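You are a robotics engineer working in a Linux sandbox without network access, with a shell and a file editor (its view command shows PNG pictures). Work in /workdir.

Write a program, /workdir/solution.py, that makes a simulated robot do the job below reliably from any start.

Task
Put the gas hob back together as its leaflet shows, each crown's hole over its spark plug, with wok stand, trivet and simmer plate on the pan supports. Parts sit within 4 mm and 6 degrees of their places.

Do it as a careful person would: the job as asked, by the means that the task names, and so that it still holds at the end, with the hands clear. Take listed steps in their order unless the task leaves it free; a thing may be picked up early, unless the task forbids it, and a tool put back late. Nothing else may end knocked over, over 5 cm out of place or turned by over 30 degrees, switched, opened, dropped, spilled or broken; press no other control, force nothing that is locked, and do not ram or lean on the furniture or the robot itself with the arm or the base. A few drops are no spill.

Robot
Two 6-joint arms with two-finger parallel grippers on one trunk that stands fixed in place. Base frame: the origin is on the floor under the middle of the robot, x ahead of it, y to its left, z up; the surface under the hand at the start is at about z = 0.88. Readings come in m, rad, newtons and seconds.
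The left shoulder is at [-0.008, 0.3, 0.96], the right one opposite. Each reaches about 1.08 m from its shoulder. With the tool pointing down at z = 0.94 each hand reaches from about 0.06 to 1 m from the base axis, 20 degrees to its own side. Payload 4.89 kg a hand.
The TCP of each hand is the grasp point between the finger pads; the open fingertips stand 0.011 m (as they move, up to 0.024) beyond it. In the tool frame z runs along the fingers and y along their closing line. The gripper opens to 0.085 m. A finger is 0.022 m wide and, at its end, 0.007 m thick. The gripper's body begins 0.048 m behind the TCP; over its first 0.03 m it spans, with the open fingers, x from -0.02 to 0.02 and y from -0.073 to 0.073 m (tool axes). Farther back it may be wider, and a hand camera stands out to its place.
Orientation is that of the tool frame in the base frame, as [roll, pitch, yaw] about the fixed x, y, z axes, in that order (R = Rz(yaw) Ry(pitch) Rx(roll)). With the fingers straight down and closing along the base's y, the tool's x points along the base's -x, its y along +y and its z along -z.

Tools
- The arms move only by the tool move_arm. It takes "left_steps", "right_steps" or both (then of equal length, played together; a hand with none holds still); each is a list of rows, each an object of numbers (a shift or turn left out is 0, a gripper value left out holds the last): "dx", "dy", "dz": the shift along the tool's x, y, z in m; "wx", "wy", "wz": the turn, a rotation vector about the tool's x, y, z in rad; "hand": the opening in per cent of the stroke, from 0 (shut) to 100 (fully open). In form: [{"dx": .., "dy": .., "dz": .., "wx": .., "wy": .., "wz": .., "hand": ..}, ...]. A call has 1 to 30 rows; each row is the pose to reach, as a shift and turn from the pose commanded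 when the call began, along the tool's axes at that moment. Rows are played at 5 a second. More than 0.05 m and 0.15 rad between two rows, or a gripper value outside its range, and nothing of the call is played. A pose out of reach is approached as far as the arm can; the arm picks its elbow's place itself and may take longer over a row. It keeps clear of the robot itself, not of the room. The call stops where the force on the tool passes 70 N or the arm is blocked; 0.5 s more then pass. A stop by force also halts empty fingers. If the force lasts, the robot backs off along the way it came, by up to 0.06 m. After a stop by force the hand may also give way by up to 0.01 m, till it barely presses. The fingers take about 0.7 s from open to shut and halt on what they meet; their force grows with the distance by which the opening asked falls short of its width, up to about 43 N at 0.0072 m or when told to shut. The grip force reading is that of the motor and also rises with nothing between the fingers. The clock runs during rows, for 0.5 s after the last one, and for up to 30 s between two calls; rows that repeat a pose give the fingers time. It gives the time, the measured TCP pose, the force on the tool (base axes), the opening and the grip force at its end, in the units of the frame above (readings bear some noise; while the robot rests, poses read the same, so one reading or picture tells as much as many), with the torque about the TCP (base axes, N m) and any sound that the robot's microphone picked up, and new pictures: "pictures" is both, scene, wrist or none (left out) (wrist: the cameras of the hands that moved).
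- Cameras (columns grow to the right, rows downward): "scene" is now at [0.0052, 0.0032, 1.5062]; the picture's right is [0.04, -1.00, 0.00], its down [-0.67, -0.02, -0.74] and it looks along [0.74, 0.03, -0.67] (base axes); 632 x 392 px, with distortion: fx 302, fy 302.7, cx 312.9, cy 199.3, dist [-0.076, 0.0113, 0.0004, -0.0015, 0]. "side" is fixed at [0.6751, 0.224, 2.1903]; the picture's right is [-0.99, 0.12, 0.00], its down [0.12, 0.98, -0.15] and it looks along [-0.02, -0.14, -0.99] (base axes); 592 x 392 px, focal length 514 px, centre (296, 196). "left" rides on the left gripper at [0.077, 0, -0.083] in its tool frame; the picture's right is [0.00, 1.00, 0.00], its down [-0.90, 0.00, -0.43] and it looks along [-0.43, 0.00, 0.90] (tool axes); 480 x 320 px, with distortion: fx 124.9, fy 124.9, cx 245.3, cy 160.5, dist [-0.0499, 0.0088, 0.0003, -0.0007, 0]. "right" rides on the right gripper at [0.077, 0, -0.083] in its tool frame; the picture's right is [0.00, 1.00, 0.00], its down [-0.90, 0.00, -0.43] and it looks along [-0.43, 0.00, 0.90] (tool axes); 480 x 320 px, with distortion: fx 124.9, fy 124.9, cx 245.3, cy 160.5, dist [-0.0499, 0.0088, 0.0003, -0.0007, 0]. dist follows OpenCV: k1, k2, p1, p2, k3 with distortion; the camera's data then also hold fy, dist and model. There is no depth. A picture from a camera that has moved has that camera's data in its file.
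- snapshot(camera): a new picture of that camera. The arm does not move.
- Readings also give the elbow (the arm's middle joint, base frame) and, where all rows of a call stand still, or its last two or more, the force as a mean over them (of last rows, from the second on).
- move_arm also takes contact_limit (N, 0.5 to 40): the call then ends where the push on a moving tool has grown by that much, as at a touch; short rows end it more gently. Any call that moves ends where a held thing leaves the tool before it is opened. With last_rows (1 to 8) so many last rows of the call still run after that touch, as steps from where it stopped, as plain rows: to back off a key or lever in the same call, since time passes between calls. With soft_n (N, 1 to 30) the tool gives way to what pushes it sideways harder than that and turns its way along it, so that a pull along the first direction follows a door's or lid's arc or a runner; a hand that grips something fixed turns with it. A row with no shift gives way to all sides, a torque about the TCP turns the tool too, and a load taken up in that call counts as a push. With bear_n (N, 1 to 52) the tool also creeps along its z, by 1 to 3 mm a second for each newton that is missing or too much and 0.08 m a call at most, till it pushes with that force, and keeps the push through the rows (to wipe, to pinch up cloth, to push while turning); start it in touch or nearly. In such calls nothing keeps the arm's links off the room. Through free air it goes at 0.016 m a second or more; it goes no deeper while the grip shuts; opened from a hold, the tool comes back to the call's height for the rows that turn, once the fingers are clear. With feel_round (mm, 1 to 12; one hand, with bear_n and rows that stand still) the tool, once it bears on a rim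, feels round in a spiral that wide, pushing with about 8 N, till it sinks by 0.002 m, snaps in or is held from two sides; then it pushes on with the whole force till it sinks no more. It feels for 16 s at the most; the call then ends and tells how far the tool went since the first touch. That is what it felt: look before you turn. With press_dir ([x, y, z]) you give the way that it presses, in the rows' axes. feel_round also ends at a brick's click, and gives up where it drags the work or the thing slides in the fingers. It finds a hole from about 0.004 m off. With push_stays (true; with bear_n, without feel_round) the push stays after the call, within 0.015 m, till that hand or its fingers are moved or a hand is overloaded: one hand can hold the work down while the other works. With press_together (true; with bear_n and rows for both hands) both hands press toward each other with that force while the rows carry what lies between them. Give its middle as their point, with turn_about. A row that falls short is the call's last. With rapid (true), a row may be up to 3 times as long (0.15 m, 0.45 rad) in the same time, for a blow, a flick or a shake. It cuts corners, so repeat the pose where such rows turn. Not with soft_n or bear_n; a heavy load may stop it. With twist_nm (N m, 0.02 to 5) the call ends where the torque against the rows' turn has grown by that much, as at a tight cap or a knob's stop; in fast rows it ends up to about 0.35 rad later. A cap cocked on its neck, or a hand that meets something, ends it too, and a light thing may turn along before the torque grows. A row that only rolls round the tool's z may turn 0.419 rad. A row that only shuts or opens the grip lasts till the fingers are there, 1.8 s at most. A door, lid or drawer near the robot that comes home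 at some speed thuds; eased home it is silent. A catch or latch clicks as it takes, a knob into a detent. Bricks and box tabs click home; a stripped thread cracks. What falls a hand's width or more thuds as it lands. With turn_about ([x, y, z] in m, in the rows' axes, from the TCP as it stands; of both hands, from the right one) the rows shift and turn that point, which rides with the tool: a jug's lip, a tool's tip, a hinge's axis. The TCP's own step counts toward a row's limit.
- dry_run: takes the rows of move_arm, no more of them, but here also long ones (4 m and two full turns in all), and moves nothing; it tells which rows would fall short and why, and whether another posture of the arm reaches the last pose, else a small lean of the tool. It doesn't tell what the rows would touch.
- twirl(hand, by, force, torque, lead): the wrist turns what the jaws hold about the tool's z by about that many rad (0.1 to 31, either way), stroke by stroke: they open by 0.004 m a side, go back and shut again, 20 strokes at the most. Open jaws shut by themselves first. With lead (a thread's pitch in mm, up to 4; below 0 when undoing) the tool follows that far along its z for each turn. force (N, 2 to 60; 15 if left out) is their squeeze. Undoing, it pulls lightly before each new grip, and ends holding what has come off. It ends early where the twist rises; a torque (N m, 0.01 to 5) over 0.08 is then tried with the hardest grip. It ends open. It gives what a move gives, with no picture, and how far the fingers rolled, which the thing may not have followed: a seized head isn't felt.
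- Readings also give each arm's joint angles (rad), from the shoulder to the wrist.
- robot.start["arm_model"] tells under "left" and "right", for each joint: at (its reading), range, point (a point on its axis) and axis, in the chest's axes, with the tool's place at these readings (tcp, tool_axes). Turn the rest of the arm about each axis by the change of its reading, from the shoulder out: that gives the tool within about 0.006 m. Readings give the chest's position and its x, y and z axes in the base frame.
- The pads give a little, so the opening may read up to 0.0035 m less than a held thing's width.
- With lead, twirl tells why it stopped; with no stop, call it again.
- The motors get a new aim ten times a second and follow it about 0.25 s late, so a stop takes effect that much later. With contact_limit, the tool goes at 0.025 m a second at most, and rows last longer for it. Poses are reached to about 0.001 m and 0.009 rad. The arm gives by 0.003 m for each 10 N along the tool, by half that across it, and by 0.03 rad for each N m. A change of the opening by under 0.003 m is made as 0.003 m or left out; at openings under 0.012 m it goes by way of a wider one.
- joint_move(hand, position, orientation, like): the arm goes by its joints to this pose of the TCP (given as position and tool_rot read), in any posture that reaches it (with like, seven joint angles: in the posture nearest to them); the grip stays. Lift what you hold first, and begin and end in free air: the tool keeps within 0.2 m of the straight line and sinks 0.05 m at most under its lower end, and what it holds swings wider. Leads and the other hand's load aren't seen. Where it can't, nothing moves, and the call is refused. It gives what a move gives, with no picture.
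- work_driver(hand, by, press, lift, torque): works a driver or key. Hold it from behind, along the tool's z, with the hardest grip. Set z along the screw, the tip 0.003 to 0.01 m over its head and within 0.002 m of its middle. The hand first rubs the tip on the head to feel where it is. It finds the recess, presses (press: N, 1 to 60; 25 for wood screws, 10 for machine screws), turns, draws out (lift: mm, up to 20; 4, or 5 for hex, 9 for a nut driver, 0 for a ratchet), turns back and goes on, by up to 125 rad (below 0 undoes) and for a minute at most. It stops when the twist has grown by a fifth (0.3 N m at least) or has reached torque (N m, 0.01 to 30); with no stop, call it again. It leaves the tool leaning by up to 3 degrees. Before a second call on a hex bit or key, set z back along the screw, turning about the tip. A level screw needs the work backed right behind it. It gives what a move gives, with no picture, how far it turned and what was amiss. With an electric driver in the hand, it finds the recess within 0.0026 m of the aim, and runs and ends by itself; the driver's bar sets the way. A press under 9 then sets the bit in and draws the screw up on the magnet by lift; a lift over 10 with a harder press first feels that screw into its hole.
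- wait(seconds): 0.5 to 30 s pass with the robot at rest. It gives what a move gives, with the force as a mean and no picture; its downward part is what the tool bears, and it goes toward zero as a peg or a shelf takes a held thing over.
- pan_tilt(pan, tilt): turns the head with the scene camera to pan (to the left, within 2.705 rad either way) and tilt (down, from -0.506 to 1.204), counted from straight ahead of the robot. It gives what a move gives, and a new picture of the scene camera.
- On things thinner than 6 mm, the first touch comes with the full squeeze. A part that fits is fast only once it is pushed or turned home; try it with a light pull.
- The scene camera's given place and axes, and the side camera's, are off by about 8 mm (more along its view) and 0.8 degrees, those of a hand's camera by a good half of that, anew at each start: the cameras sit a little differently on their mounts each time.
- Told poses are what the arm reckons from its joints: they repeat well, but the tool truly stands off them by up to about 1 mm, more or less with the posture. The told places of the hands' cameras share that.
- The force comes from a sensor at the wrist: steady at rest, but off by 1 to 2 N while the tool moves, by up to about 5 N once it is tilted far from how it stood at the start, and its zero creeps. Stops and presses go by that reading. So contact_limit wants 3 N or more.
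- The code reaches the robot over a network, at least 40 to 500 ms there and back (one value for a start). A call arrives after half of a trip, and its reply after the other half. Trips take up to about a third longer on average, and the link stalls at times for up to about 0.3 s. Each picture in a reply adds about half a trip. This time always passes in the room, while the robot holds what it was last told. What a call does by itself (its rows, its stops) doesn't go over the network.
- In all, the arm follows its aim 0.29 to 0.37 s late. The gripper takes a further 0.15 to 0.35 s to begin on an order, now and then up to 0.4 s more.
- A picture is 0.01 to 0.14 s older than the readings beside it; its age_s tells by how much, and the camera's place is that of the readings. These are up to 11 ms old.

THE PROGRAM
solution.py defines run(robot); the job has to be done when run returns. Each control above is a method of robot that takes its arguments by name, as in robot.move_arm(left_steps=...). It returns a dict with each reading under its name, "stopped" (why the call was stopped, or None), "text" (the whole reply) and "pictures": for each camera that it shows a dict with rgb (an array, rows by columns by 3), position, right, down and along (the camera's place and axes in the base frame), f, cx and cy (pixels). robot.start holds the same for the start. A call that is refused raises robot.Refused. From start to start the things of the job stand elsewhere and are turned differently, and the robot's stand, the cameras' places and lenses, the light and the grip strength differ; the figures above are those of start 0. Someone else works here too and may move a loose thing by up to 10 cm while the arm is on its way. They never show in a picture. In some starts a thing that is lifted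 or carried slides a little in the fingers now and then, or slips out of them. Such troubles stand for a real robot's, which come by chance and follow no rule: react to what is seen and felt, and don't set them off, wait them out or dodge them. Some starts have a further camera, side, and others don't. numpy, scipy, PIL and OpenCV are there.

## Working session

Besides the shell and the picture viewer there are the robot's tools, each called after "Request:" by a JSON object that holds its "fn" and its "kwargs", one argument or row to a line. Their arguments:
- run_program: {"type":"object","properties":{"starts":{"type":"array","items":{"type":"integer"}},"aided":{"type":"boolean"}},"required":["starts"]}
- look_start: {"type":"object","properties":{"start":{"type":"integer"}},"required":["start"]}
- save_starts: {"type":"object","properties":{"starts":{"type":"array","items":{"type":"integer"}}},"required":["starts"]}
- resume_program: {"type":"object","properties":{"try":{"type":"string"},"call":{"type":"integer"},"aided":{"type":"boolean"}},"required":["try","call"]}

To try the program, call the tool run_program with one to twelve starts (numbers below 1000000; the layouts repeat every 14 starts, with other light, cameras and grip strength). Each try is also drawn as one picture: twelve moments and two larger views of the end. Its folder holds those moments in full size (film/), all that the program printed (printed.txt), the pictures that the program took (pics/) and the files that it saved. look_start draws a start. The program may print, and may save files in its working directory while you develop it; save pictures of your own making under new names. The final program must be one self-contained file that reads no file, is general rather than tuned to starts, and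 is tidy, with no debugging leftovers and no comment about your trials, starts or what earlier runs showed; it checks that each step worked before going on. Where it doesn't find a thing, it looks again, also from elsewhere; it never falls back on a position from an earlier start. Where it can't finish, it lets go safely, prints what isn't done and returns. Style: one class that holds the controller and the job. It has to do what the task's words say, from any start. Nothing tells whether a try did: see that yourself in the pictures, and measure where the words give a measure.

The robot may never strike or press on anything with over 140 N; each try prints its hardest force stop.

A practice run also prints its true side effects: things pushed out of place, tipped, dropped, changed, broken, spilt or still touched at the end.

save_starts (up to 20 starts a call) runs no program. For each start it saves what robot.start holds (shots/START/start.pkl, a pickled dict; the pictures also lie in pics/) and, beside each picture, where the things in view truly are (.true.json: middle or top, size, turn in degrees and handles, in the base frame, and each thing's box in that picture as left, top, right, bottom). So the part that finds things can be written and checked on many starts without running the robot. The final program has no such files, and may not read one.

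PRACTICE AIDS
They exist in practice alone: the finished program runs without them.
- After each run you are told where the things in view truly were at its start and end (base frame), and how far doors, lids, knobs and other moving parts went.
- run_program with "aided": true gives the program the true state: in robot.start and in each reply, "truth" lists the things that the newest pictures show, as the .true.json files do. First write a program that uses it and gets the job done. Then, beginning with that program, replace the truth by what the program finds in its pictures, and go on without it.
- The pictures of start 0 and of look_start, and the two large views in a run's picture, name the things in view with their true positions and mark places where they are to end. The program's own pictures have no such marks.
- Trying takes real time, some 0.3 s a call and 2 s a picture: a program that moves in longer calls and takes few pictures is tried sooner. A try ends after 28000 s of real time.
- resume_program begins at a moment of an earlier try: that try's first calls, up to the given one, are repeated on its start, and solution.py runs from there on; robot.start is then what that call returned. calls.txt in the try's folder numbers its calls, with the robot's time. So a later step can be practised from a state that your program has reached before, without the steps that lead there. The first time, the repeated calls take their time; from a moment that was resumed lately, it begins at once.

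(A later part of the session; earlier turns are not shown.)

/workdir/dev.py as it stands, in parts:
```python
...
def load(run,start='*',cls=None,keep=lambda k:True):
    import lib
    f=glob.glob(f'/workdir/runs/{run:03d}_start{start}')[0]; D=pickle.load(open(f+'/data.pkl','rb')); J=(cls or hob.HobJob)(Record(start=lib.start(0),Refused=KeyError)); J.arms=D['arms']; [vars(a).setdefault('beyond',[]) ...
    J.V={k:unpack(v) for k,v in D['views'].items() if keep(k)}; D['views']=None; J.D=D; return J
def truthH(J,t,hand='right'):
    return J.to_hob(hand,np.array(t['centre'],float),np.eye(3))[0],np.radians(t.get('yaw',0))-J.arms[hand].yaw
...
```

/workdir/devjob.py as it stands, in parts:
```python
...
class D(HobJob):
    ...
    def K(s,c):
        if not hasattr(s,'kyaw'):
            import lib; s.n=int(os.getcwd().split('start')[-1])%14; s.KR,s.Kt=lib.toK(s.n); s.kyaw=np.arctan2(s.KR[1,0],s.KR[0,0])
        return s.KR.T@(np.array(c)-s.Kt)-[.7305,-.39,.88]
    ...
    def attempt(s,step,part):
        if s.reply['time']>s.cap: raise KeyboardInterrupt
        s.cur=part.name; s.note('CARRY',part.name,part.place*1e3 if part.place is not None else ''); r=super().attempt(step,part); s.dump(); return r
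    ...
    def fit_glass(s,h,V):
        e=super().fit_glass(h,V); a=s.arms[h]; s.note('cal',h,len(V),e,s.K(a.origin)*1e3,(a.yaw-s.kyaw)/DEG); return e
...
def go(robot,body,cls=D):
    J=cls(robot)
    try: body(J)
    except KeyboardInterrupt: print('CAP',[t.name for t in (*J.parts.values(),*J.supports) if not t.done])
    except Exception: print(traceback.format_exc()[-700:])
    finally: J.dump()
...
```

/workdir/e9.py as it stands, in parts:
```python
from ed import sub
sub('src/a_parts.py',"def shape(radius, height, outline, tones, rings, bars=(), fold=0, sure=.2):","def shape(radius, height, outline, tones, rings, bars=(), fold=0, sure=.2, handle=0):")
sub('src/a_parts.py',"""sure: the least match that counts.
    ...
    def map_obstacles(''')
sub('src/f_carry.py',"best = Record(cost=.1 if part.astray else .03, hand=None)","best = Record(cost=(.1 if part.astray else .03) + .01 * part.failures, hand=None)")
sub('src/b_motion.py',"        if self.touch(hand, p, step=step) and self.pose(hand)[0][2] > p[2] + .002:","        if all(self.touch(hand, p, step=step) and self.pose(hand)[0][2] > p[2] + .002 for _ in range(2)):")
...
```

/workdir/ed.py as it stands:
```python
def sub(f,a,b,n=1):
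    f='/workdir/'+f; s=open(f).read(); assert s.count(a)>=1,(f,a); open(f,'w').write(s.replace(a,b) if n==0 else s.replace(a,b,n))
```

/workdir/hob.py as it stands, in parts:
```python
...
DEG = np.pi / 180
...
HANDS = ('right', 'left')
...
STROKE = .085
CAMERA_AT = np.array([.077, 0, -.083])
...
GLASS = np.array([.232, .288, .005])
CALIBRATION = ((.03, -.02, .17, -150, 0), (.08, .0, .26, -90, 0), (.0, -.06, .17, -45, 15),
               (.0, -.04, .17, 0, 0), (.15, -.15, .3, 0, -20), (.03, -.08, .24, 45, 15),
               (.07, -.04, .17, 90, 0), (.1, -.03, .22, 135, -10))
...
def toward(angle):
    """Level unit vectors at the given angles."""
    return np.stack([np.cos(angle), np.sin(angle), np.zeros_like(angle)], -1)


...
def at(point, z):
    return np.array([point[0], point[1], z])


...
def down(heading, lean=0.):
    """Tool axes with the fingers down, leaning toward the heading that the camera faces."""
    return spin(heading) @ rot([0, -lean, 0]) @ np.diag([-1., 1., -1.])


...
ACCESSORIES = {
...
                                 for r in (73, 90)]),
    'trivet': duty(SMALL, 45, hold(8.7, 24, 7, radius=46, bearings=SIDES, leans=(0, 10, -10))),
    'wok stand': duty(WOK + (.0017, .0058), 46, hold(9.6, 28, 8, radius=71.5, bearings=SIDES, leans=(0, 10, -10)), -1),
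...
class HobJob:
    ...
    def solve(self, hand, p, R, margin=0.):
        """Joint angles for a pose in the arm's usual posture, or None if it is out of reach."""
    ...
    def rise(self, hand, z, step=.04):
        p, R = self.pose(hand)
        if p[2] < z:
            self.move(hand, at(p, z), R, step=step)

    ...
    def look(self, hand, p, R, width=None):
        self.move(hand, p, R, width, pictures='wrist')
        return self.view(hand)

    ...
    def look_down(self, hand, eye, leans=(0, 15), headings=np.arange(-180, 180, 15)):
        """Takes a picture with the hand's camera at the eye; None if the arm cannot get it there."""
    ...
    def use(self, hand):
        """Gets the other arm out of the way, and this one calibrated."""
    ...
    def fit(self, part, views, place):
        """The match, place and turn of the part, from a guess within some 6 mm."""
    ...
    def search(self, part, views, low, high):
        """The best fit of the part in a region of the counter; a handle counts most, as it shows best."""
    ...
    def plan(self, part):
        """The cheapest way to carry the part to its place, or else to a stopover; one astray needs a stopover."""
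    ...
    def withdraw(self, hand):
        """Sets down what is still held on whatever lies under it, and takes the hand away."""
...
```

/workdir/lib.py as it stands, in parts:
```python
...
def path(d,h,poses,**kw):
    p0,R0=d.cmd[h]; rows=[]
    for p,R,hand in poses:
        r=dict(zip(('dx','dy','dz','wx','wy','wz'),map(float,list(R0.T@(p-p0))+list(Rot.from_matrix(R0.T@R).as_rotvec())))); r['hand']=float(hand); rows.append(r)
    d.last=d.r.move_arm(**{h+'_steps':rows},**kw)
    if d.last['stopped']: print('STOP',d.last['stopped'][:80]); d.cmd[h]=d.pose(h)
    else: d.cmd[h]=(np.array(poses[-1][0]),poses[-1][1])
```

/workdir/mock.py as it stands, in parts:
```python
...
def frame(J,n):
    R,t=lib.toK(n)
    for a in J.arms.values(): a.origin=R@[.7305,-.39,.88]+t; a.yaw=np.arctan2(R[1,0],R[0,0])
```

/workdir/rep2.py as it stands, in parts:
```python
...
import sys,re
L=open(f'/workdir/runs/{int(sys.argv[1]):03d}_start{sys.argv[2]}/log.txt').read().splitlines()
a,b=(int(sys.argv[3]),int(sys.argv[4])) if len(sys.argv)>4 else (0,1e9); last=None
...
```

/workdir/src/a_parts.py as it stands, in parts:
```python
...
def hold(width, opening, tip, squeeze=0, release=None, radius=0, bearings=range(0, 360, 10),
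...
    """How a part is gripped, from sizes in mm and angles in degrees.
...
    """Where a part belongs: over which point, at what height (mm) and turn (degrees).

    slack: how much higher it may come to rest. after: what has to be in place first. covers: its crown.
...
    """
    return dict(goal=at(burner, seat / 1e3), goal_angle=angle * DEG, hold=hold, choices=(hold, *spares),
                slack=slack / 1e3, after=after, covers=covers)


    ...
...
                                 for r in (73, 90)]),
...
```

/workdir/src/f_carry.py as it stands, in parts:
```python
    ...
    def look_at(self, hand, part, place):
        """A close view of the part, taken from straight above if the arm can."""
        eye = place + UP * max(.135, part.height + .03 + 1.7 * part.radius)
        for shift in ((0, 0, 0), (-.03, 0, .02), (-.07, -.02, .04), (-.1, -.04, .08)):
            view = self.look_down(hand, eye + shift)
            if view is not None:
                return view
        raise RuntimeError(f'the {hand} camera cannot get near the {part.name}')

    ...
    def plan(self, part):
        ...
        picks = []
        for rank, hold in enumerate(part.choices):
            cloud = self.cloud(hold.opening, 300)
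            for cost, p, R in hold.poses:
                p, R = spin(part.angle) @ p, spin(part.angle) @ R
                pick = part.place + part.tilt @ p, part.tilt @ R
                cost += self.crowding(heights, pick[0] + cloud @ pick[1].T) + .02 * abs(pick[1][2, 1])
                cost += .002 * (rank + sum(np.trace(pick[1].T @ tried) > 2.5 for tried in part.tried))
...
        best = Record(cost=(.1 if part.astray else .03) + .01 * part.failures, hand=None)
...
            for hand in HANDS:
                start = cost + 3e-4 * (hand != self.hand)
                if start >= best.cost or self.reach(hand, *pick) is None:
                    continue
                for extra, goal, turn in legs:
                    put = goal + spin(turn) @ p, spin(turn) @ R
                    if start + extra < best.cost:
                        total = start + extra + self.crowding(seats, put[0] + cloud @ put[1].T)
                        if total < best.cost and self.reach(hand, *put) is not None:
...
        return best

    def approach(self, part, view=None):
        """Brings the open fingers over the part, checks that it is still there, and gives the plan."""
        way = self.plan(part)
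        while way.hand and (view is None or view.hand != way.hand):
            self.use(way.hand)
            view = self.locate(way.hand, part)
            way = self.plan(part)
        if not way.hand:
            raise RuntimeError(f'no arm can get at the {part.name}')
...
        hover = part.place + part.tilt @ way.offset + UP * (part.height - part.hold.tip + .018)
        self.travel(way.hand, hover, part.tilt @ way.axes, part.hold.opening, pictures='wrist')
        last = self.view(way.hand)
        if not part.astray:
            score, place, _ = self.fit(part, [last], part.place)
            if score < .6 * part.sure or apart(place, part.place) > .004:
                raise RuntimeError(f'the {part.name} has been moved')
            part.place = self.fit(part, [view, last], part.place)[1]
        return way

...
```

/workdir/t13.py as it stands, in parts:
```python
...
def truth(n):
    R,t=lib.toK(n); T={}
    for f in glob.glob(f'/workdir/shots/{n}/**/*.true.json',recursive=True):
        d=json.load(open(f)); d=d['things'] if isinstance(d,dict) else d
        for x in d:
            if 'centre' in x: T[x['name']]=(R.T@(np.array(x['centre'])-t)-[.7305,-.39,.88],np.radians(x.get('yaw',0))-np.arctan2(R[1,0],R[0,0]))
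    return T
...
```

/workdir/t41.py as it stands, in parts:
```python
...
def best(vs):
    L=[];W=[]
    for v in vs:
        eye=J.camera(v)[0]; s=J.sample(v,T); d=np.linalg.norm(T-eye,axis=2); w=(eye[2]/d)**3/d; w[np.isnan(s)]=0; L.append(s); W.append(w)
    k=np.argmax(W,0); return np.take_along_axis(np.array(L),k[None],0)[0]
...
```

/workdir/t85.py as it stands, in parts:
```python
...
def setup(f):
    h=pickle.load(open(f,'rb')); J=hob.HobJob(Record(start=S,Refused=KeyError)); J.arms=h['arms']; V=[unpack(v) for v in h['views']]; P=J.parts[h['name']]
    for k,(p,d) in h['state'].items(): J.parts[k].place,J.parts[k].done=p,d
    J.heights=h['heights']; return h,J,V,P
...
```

```bash
cd /workdir && cat > /tmp/w.py <<'EOF'
import sys; sys.path.insert(0,'/workdir')
from ed import sub
sub('src/a_parts.py',"""    spares: other holds, good enough to get it out of a tight spot but not to put it in its place.
""","""    spares: other holds, for where the first one finds no room.
""")
sub('src/a_parts.py',"hold(17, 32, 12.8, radius=r","hold(18, 32, 12.8, radius=r")
sub('src/f_carry.py',"""                    if start + extra < best.cost and not (rank and goal is part.goal):
""","""                    if start + extra < best.cost:
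""")
sub('src/f_carry.py',"""picks.append((cost, p, R, pick, rank, cloud))""","""picks.append((cost, p, R, pick, hold, cloud))""")
sub('src/f_carry.py',"""        for cost, p, R, pick, rank, cloud in sorted(""","""        for cost, p, R, pick, hold, cloud in sorted(""")
sub('src/f_carry.py',"hand=hand, rank=rank, offset=p","hand=hand, hold=hold, offset=p")
sub('src/f_carry.py',"part.hold = part.choices[way.rank]","part.hold = way.hold")
EOF
python /tmp/w.py && python build.py && python rep2.py 49 180 850 900 all | cut -c1-150; python rep2.py 48 148 985 1030 all | cut -c1-150; python - <<'EOF'
import cv2,numpy as np,glob,json,re
def near(run,t0,t1):
    # pictures are numbered by calls + earlier pictures; list the last ones with camera places
    fs=sorted(glob.glob(f'/workdir/runs/{run}/pics/*.json'))[-t0:-t1]
    for f in fs: print(f.split('/')[-1],json.load(open(f))['position'],end='; ')
    print()
near('057_start1024',18,1); near('057_start1026',14,1); near('057_start1034',14,1)
EOF
awk '$2>1170 && $2<1260' runs/057_start1024/calls.txt | awk '{printf "%s:%d ",$1,$2}'
```

```text
852 r put/travel (-32.9 181.3 100.1) dz-0.4 w8.3 F(1 0 -3) (-78.0 185.4 76.0) y-87 t1 
858 r put/travel (-30.6 -168.4 96.8) dz0.1 w8.3 F(1 0 -3) (-75.9 -161.8 73.0) y-90 t1 
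859 r put (-31.3 -168.8 94.7) dz0.0 w8.3 F(0 0 -3) (-76.6 -161.1 71.0) y-91 t1 
862 r put/touch (-31.2 -169.4 76.5) dz7.8 w8.3 F(0 -0 -2) (-75.9 -161.8 53.0) y-91 t1 TOUCH
864 r put/let_go/grip (-31.2 -169.2 76.5) dz0.0 w24.0 F(0 -0 -0) (-75.9 -161.8 53.0) y-91 t1 
866 r put/let_go/slip_off (-31.5 -169.1 101.0) dz-0.5 w24.0 F(0 -0 -1) (-75.9 -161.8 53.0) y-91 t1 
869 r inspect/look_at/travel (-77.8 -85.6 109.6) dz-0.3 w84.8 F(1 -0 -1) (-75.9 -161.8 53.0) y-91 t1 
870 r inspect/look_at/travel (-76.3 -84.9 97.2) dz0.2 w84.8 F(0 0 0) (-75.9 -161.8 53.0) y-91 t1 
870 check trivet 0.46 (0.2 0.0) -0.57 | (-75.9 -161.8 53.0) y-91 t1
870 CARRY simmer plate (-365.0 484.5 0.0) | (-351.6 484.5 10.0) y132 t0
880 r measure/look_at/travel (-439.5 464.5 78.3) dz0.3 w84.8 F(1 -0 -0) (-351.6 484.5 10.0) y132 t0 
880 TROUBLE no arm can get at the simmer plate | (-351.6 484.5 10.0) y132 t0
882 r recover (-439.2 464.5 78.3) dz0.0 w84.8 F(1 -0 -1) (-351.6 484.5 10.0) y132 t0 
885 r recover/slip_off (-439.5 464.5 108.3) dz0.0 w84.8 F(0 -0 -1) (-351.6 484.5 10.0) y132 t0 
885 CARRY wok stand (-334.2 645.2 0.0) | (-334.0 646.4 21.0) y-87 t0
892 r measure/look_at/travel (-408.5 625.2 119.2) dz0.1 w84.8 F(0 -0 -1) (-334.0 646.4 21.0) y-87 t0 
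898 r approach/travel (-262.9 640.2 84.1) dz-0.5 w27.5 F(-0 -0 -0) (-334.0 646.4 21.0) y-87 t0 
898 take right cost 0.01 lean 0.00 seen (-334.5 645.0 0.0) 3.00 to (-73.4 169.1 46.0) -4.00 | (-334.0 646.4 21.0) y-87 t0
900 r take (-263.6 637.8 69.7) dz0.1 w27.5 F(1 0 -0) (-334.0 646.4 21.0) y-87 t0 
987 r put/travel (-32.2 -169.0 96.0) dz-0.9 w8.4 F(-0 1 -2) (-76.5 -163.0 72.0) y-90 t0 
988 r put (-31.0 -169.5 95.3) dz0.4 w8.4 F(-0 1 -3) (-75.5 -163.0 72.0) y-90 t1 
992 r put/touch (-31.5 -168.9 76.4) dz7.5 w8.4 F(-0 1 -2) (-76.5 -162.0 53.0) y-90 t1 TOUCH
994 r put/let_go/grip (-31.4 -169.0 76.5) dz0.1 w23.9 F(-0 1 -0) (-76.5 -162.0 53.0) y-90 t1 
996 r put/let_go/slip_off (-31.3 -167.9 101.4) dz-0.0 w23.9 F(0 1 -1) (-76.5 -162.0 53.0) y-90 t1 
999 r inspect/look_at/travel (-77.8 -85.9 109.9) dz-0.0 w85.1 F(0 0 0) (-76.5 -162.0 53.0) y-90 t1 
1000 r inspect/look_at/travel (-76.7 -86.0 97.1) dz0.1 w85.1 F(-1 0 0) (-76.5 -162.0 53.0) y-90 t1 
1000 check trivet 0.37 (0.5 -0.3) 89.07 | (-76.5 -162.0 53.0) y-90 t1
1000 CARRY simmer plate (-373.5 480.2 0.0) | (-361.5 481.0 10.0) y134 t0
1009 r measure/look_at/travel (-450.2 499.8 79.8) dz1.8 w85.1 F(-0 0 -1) (-361.5 481.0 10.0) y134 t0 
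1009 TROUBLE no arm can get at the simmer plate | (-361.5 481.0 10.0) y134 t0
1011 r recover (-449.9 499.7 79.8) dz0.0 w85.1 F(-0 0 -1) (-361.5 481.0 10.0) y134 t0 
1014 r recover/slip_off (-450.0 499.5 109.8) dz0.0 w85.1 F(-1 0 -0) (-361.5 481.0 10.0) y134 t0 
1014 CARRY wok stand (-324.1 633.7 0.0) | (-324.5 634.0 21.0) y-92 t0
1020 r measure/look_at/travel (-399.1 653.7 118.8) dz-0.3 w85.1 F(-0 0 0) (-324.5 634.0 21.0) y-92 t0 
1023 r approach/travel (-311.8 705.4 125.3) dz0.1 w27.7 F(-1 0 -0) (-324.5 634.0 21.0) y-92 t0 
1025 r approach/travel (-313.0 704.3 85.0) dz0.4 w27.7 F(0 1 0) (-324.5 634.0 21.0) y-92 t0 
1025 take right cost 0.00 lean 0.00 seen (-325.1 634.0 0.0) 87.57 to (-73.4 169.1 46.0) 1.43 | (-324.5 634.0 21.0) y-92 t0
1026 r take (-311.6 704.7 69.7) dz0.1 w27.7 F(-1 0 -0) (-324.5 634.0 21.0) y-92 t0 
1030 r descend/<genexpr>/touch (-311.7 704.6 32.8) dz0.2 w27.7 F(-1 0 -0) (-324.5 634.0 21.0) y-92 t0 
343_right.json [0.8549, -0.4003, 1.0453]; 346_right.json [0.8066, -0.2368, 1.2412]; 347_right.json [0.8676, -0.2358, 1.2916]; 373_right.json [0.7914, -0.4654, 1.2413]; 375_right.json [0.8522, -0.4659, 1.2919]; 449_right.json [0.3721, 0.1968, 1.0445]; 452_right.json [0.4698, 0.1738, 1.0168]; 454_right.json [0.4213, 0.2484, 1.0231]; 468_right.json [0.6553, -0.4002, 1.0611]; 469_right.json [0.3543, 0.4083, 1.0844]; 470_right.json [0.2733, 0.3328, 1.0501]; 483_right.json [0.6581, -0.0692, 1.1298]; 484_right.json [0.334, 0.2324, 1.0415]; 485_right.json [0.4225, 0.1575, 1.0139]; 496_right.json [0.8554, -0.3999, 1.0874]; 497_right.json [0.6557, -0.4008, 1.0617]; 498_right.json [0.8554, -0.4018, 1.0871]; 
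349_right.json [0.8485, -0.5118, 1.2923]; 425_right.json [0.4528, 0.1169, 1.0166]; 427_right.json [0.5077, 0.0463, 1.023]; 441_right.json [0.6553, -0.4513, 1.0617]; 442_right.json [0.3466, 0.1925, 1.0408]; 445_right.json [0.4074, 0.3423, 1.0823]; 446_right.json [0.4785, 0.2632, 1.0496]; 460_right.json [0.6575, -0.1193, 1.13]; 461_right.json [0.3463, 0.1935, 1.0443]; 462_right.json [0.4311, 0.1122, 1.0152]; 473_right.json [0.856, -0.4497, 1.0878]; 474_right.json [0.6549, -0.4514, 1.0614]; 475_right.json [0.8555, -0.4505, 1.0893]; 
326_right.json [0.3415, -0.9195, 1.291]; 402_right.json [0.527, -0.209, 1.0158]; 404_right.json [0.5041, -0.296, 1.0226]; 418_right.json [0.2463, -0.7467, 1.0612]; 419_right.json [0.4985, -0.0865, 1.045]; 422_right.json [0.6369, 0.0044, 1.0823]; 423_right.json [0.6242, -0.0987, 1.0482]; 437_right.json [0.4836, -0.5152, 1.128]; 438_right.json [0.5018, -0.0862, 1.0402]; 439_right.json [0.5023, -0.2038, 1.0144]; 450_right.json [0.3888, -0.8884, 1.0867]; 452_right.json [0.2466, -0.7472, 1.0597]; 453_right.json [0.3888, -0.8892, 1.0867]; 
377:1170 378:1175 379:1177 380:1179 381:1182 382:1185 383:1187 384:1191 385:1192 386:1196 387:1199 388:1202 389:1204 390:1206 391:1208 392:1211 393:1213 394:1223 395:1225 396:1228 397:1236 398:1239 399:1246 400:1248 401:1250 402:1252 403:1255 404:1257 
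```

```bash
cd /workdir && cat > t87.py <<'EOF'
from dev import *
for run,st in ((49,180),(48,148)):
    J=load(run,st,keep=lambda k:'simmer' in k and 'measure' in k); P=J.parts['simmer plate']; J.heights=J.D['heights']
    for k,v in J.V.items():
        c,y=truthH(J,v.truth['simmer plate'],v.hand); y-=134*DEG; c=at(c-.0125*toward(y),0)
        a=J.fit(P,[v],c); b=J.search(P,[v],c[:2]-.12,c[:2]+.12)
        print(st,k,'true',c[:2]*1e3,round(y/DEG%360),[(round(x[0],2),(x[1]-c)[:2]*1e3,round(x[2]/DEG)) for x in (a,b)])
    t=v.truth.get('wok stand'); 
    k,v=list(J.V.items())[0]; P.place,P.angle=J.fit(P,[v],c)[1:]
    S=J.parts['wok stand']; S.place=at(truthH(J,v.truth['wok stand'])[0],0)
    for s in J.supports: s.place,s.done=s.goal,True
    J.note=lambda *a:0
    P.failures=20; w=J.plan(P); print('cost',w.cost,w.hand,w.hand and (w.hold.width,w.goal))
    ch=P.choices; P.choices=ch[:1]; w=J.plan(P); print('main only',w.cost,w.hand)
EOF
python t87.py; python - <<'EOF'
import cv2,numpy as np
fs=['057_start1026/pics/442_right','057_start1026/pics/461_right','057_start1034/pics/419_right','057_start1034/pics/438_right']
ims=[cv2.imread(f'/workdir/runs/{f}.png') for f in fs]
cv2.imwrite('/workdir/v/m2.png',np.vstack([np.hstack(ims[:2]),np.hstack(ims[2:])]))
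EOF
```

```text
180 051 simmer plate locate/measure/look_at true [-364.8635  484.0054] 358 [(np.float64(0.28), array([-0.5,  0. ]), 97), (np.float64(0.28), array([-0.5,  0. ]), 97)]
180 055 simmer plate locate/measure/look_at true [-364.8635  484.0054] 358 [(np.float64(0.29), array([-0.8,  0. ]), 357), (np.float64(0.29), array([-0.8,  0. ]), 357)]
cost 0.0027346258551124653 right (0.018, array([ 0.1236, -0.162 ,  0.045 ]))
main only 0.0819918997329509 right
148 060 simmer plate locate/measure/look_at true [-374.4724  481.1   ] 360 [(np.float64(0.24), array([0.2, 0.5]), 91), (np.float64(0.24), array([0.2, 0.5]), 91)]
148 064 simmer plate locate/measure/look_at true [-374.4724  481.1   ] 360 [(np.float64(0.24), array([0.5, 0.2]), 358), (np.float64(0.24), array([0.5, 0.2]), 358)]
cost 0.010545348910402553 right (0.018, array([ 0.1236, -0.162 ,  0.045 ]))
main only 0.08200198970234084 right
```

View /workdir/v/m2.png

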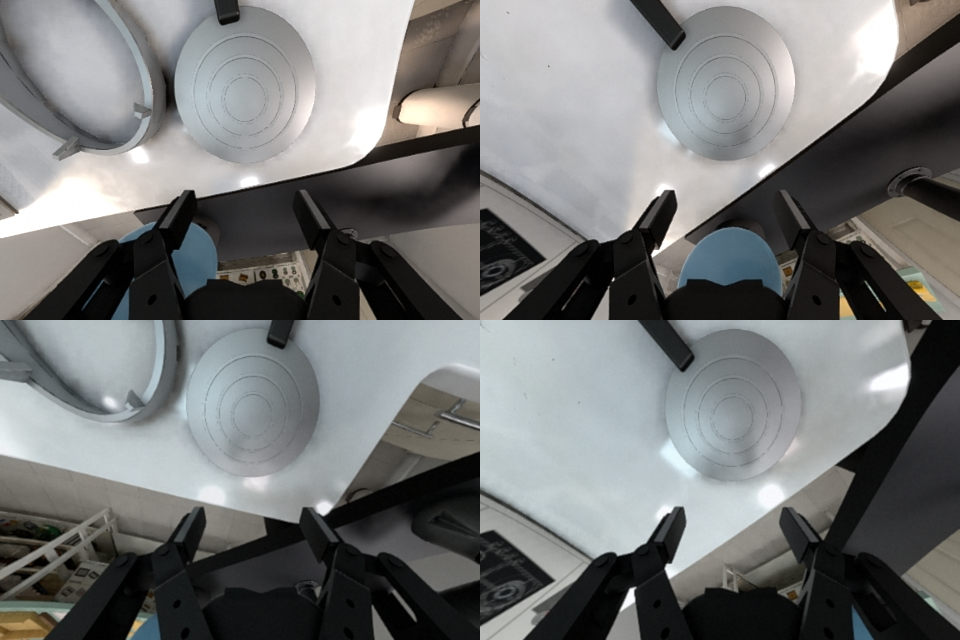

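```bash
cd /workdir && cat > /tmp/w.py <<'EOF'
import sys; sys.path.insert(0,'/workdir')
from ed import sub
sub('src/f_carry.py','''        """A close view of the part, taken from straight above if the arm can."""
''','''        """A close view of the part, from straight above if the arm can; a lean gets a handle into the picture."""
''')
sub('src/f_carry.py',"view = self.look_down(hand, eye + shift)\n","view = self.look_down(hand, eye + shift, (15, 0) if part.handle else (0, 15))\n")
EOF
python /tmp/w.py && python build.py && cat > platejob.py <<'EOF'
"harness: resumed with only the simmer plate left to do"
from devjob import *
import mock
class T(D):
    def calibrate(s,hand):
        corner=GLASS*[-1,1,0]; views=[]
        for x,y,z,heading,lean in CALIBRATION:
            R=down(heading*DEG,lean*DEG); p=corner+[x,y,z+.03]-R@CAMERA_AT
            if s.solve(hand,p,R,.1) is not None: views.append(s.look(hand,p,R,STROKE))
        s.fit_glass(hand,views); s.arms[hand].calibrated=True; return views
def body(J):
    import t13
    J.K([0,0,0]); mock.frame(J,J.n); J.heights=t13.setup(J.n).heights
    for P in J.parts.values(): P.place,P.angle,P.done=P.goal,P.goal_angle,True
    for S in J.supports: S.place,S.done=S.goal,True
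    P=J.parts['simmer plate']; P.done=False; P.place=np.array([.065,.38,0]); P.angle=-114*DEG
    for h in HANDS: J.rise(h,.2)
    J.use('right')
    for step,thing in iter(J.next_step,None): J.attempt(step,thing)
    for k in ACCESSORIES: J.attempt(J.inspect,J.parts[k])
    J.withdraw(J.hand)
def run(robot): go(robot,body,T)
EOF
cat solution.py
```

```text
import sys; sys.path.insert(0,'/workdir')
from platejob import run
```

Request:
{"fn": "resume_program", "kwargs": {
  "try": "057_start1025",
  "call": 450,
  "aided": true
}}

```text
start 1025: the program ran to its end; ended at 1247 s after 1 calls; force stops 0; side effects: none; picture: runs/060_start1025/film.png
truly, at the start (base frame, m): medium burner crown middle [0.918, 0.2, 0.889], turned -25.0 degrees; medium burner cap middle [0.809, 0.038, 0.882], turned -90.0 degrees; wok burner crown middle [0.577, 0.379, 0.891], turned -72.0 degrees; wok centre cap middle [0.574, 0.165, 0.882], turned -90.0 degrees; wok burner ring middle [0.577, 0.077, 0.883], turned -90.0 degrees; large burner crown middle [0.795, 0.193, 0.889], turned -153.0 degrees; large burner cap middle [0.722, 0.067, 0.882], turned -90.0 degrees; small burner crown middle [0.552, 0.238, 0.89], turned 2.0 degrees; small burner cap middle [0.839, 0.098, 0.882], turned -90.0 degrees; left pan support middle [1.031, -0.18, 1.077], turned -89.0 degrees; right pan support middle [1.031, -0.461, 1.078], turned -90.0 degrees; wok stand middle [0.361, 0.353, 0.901], turned -81.0 degrees; brass trivet middle [0.436, 0.096, 0.888], turned -91.0 degrees; simmer plate middle [0.351, 0.171, 0.89], turned 131.0 degrees; hood fan switch middle [0.614, -0.226, 1.609], slid to 0.0 (shut 0.0, open 0.028); hood light switch middle [0.614, -0.326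, 1.609], slid to 0.0 (shut 0.0, open 0.028)
truly, at the end (base frame, m): medium burner crown middle [0.856, -0.14, 0.9], turned -28.0 degrees; medium burner cap middle [0.855, -0.14, 0.91], turned -90.0 degrees; wok burner crown middle [0.656, -0.127, 0.904], turned -88.0 degrees; wok centre cap middle [0.655, -0.127, 0.916], turned -61.0 degrees; wok burner ring middle [0.656, -0.127, 0.916], turned -89.0 degrees; large burner crown middle [0.854, -0.453, 0.9], turned -20.0 degrees; large burner cap middle [0.854, -0.451, 0.91], turned -93.0 degrees; small burner crown middle [0.654, -0.453, 0.897], turned -16.0 degrees; small burner cap middle [0.654, -0.452, 0.908], turned -91.0 degrees; left pan support middle [0.755, -0.168, 0.909], turned -91.0 degrees; right pan support middle [0.754, -0.452, 0.907], turned -90.0 degrees; wok stand middle [0.657, -0.121, 0.947], turned -91.0 degrees; brass trivet middle [0.654, -0.453, 0.933], turned -90.0 degrees; simmer plate middle [0.795, 0.075, 0.89], turned 22.0 degrees; soap bar middle [0.66, 0.243, 0.893], turned -36.0 degrees; steel wool scourer middle [0.786, 0.282, 0.896]
truly, parts that move: hood fan switch slides from 0 (shut) to 28 (open) mm: 0 at the start, 0 to 0 on the way, 0 at the end; hood light switch slides from 0 (shut) to 28 (open) mm: 0 at the start, 0 to 0 on the way, 0 at the end; large burner knob turns from 0 (shut) to 270 (open) degrees: 0 at the start, 0 to 0 on the way, 0 at the end; small burner knob turns from 0 (shut) to 270 (open) degrees: 0 at the start, 0 to 0 on the way, 0 at the end; medium burner knob turns from 0 (shut) to 270 (open) degrees: 0 at the start, 0 to 0 on the way, 0 at the end; wok burner knob turns from 0 (shut) to 270 (open) degrees: 0 at the start, 0 to 0 on the way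, 0 at the end; top pan unit pan drawer slides from 0 (shut) to 475 (open) mm: 0 at the start, 0 to 0 on the way, 0 at the end; gas cock turns from 90 (shut) to 0 (open) degrees: 90 at the start, 90 to 90 on the way, 90 at the end
ir/devjob.py", line 45, in go
    try: body(J)
         ~~~~^^^
  File "/workdir/platejob.py", line 17, in body
    for h in HANDS: J.rise(h,.2)
                    ~~~~~~^^^^^^
  File "/workdir/hob.py", line 424, in rise
    self.move(hand, at(p, z), R, step=step)
    ~~~~~~~~~^^^^^^^^^^^^^^^^^^^^^^^^^^^^^^
  File "/workdir/hob.py", line 410, in move
    return self.follow(hand, p0 + np.outer(shares, p - p0), turns, width, pressing=pressing, **options)
           ~~~~~~~~~~~^^^^^^^^^^^^^^^^^^^^^^^^^^^^^^^^^^^^^^^^^^^^^^^^^^^^^^^^^^^^^^^^^^^^^^^^^^^^^^^^^
  File "/workdir/hob.py", line 402, in follow
    raise RuntimeError(f'the {hand} arm fell short')
RuntimeError: the right arm fell short
```

```bash
cd /workdir; ls runs | tail -2; cut -c1-150 runs/060*/log.txt | tail -45
```

```text
059_start224
060_start1025
1247 r rise (2.8 414.0 153.3) dz-46.7 w84.7 F(-0 0 -0)   SHORT
1247 ## real 4.02 2.52 | 
```

```bash
cd /workdir && cat platejob.py && ls src src_055 && diff -r src src_055
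```

```text
"harness: resumed with only the simmer plate left to do"
from devjob import *
import mock
class T(D):
    def calibrate(s,hand):
        corner=GLASS*[-1,1,0]; views=[]
        for x,y,z,heading,lean in CALIBRATION:
            R=down(heading*DEG,lean*DEG); p=corner+[x,y,z+.03]-R@CAMERA_AT
            if s.solve(hand,p,R,.1) is not None: views.append(s.look(hand,p,R,STROKE))
        s.fit_glass(hand,views); s.arms[hand].calibrated=True; return views
def body(J):
    import t13
    J.K([0,0,0]); mock.frame(J,J.n); J.heights=t13.setup(J.n).heights
    for P in J.parts.values(): P.place,P.angle,P.done=P.goal,P.goal_angle,True
    for S in J.supports: S.place,S.done=S.goal,True
    P=J.parts['simmer plate']; P.done=False; P.place=np.array([.065,.38,0]); P.angle=-114*DEG
    for h in HANDS: J.rise(h,.2)
    J.use('right')
    for step,thing in iter(J.next_step,None): J.attempt(step,thing)
    for k in ACCESSORIES: J.attempt(J.inspect,J.parts[k])
    J.withdraw(J.hand)
def run(robot): go(robot,body,T)
src:
a_head.py
a_parts.py
b_motion.py
c_camera.py
d_room.py
e_find.py
f_carry.py
g_cap.py
h_supports.py
i_job.py

src_055:
a_head.py
a_parts.py
b_motion.py
c_camera.py
d_room.py
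e_find.py
f_carry.py
g_cap.py
h_supports.py
i_job.py
diff -r src/a_parts.py src_055/a_parts.py
74c74
<          leans=(0, 8, -8, 15, -15, 22, -22), inset=4, wedge=0, across=False):
---
>          leans=(0, 8, -8, 15, -15, 22, -22), inset=4, wedge=0):
77,78c77,78
<     The fingers close along a radius (or across it), on the point at that radius and one of the bearings,
<     with their low corner at the height tip and that point inset from the corner. A part too wide for
---
>     The fingers close along a radius, on the point at that radius and one of the bearings, with
>     their low corner at the height tip and that point inset from the corner. A part too wide for
83c83
<         R = down((bearing + side + 90 * across) * DEG, lean * DEG)
---
>         R = down((bearing + side) * DEG, lean * DEG)
91c91
< def duty(burner, seat, hold, angle=0, slack=2, after=None, covers=None, spares=()):
---
> def duty(burner, seat, hold, angle=0, slack=2, after=None, covers=None):
95d94
<     spares: other holds, for where the first one finds no room.
97,98c96,97
<     return dict(goal=at(burner, seat / 1e3), goal_angle=angle * DEG, hold=hold, choices=(hold, *spares),
<                 slack=slack / 1e3, after=after, covers=covers)
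---
>     return dict(goal=at(burner, seat / 1e3), goal_angle=angle * DEG, hold=hold, slack=slack / 1e3,
>                 after=after, covers=covers)
126,128c125
<     'simmer plate': duty(LARGE, 45, hold(55, 66, 12.8, radius=87, bearings=(0,), leans=(0,)), 136,
<                          spares=[hold(18, 32, 12.8, radius=r, bearings=(0,), leans=(0,), across=True)
<                                  for r in (73, 90)]),
---
>     'simmer plate': duty(LARGE, 45, hold(55, 66, 12.8, radius=87, bearings=(0,), leans=(0,)), 136),
diff -r src/f_carry.py src_055/f_carry.py
13c13
<         """A close view of the part, from straight above if the arm can; a lean gets a handle into the picture."""
---
>         """A close view of the part, taken from straight above if the arm can."""
16c16
<             view = self.look_down(hand, eye + shift, (15, 0) if part.handle else (0, 15))
---
>             view = self.look_down(hand, eye + shift)
95c95,96
<         heights, seats = self.relief(part.name), self.relief(part.name, part.covers, part.after)
---
>         heights, cloud = self.relief(part.name), self.cloud(part.hold.opening, 300)
>         seats = self.relief(part.name, part.covers, part.after)
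104,111c105,110
<         for rank, hold in enumerate(part.choices):
<             cloud = self.cloud(hold.opening, 300)
<             for cost, p, R in hold.poses:
<                 p, R = spin(part.angle) @ p, spin(part.angle) @ R
<                 pick = part.place + part.tilt @ p, part.tilt @ R
<                 cost += self.crowding(heights, pick[0] + cloud @ pick[1].T) + .02 * abs(pick[1][2, 1])
<                 cost += .002 * (rank + sum(np.trace(pick[1].T @ tried) > 2.5 for tried in part.tried))
<                 picks.append((cost, p, R, pick, hold, cloud))
---
>         for cost, p, R in part.hold.poses:
>             p, R = spin(part.angle) @ p, spin(part.angle) @ R
>             pick = part.place + part.tilt @ p, part.tilt @ R
>             cost += self.crowding(heights, pick[0] + cloud @ pick[1].T) + .02 * abs(pick[1][2, 1])
>             cost += .002 * sum(np.trace(pick[1].T @ tried) > 2.5 for tried in part.tried)
>             picks.append((cost, p, R, pick))
113c112
<         for cost, p, R, pick, hold, cloud in sorted(picks, key=lambda pick: pick[0]):
---
>         for cost, p, R, pick in sorted(picks, key=lambda pick: pick[0]):
123c122
<                             best = Record(cost=total, hand=hand, hold=hold, offset=p, axes=R, goal=goal, turn=turn)
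---
>                             best = Record(cost=total, hand=hand, offset=p, axes=R, goal=goal, turn=turn)
135d133
<         part.hold = way.hold
```

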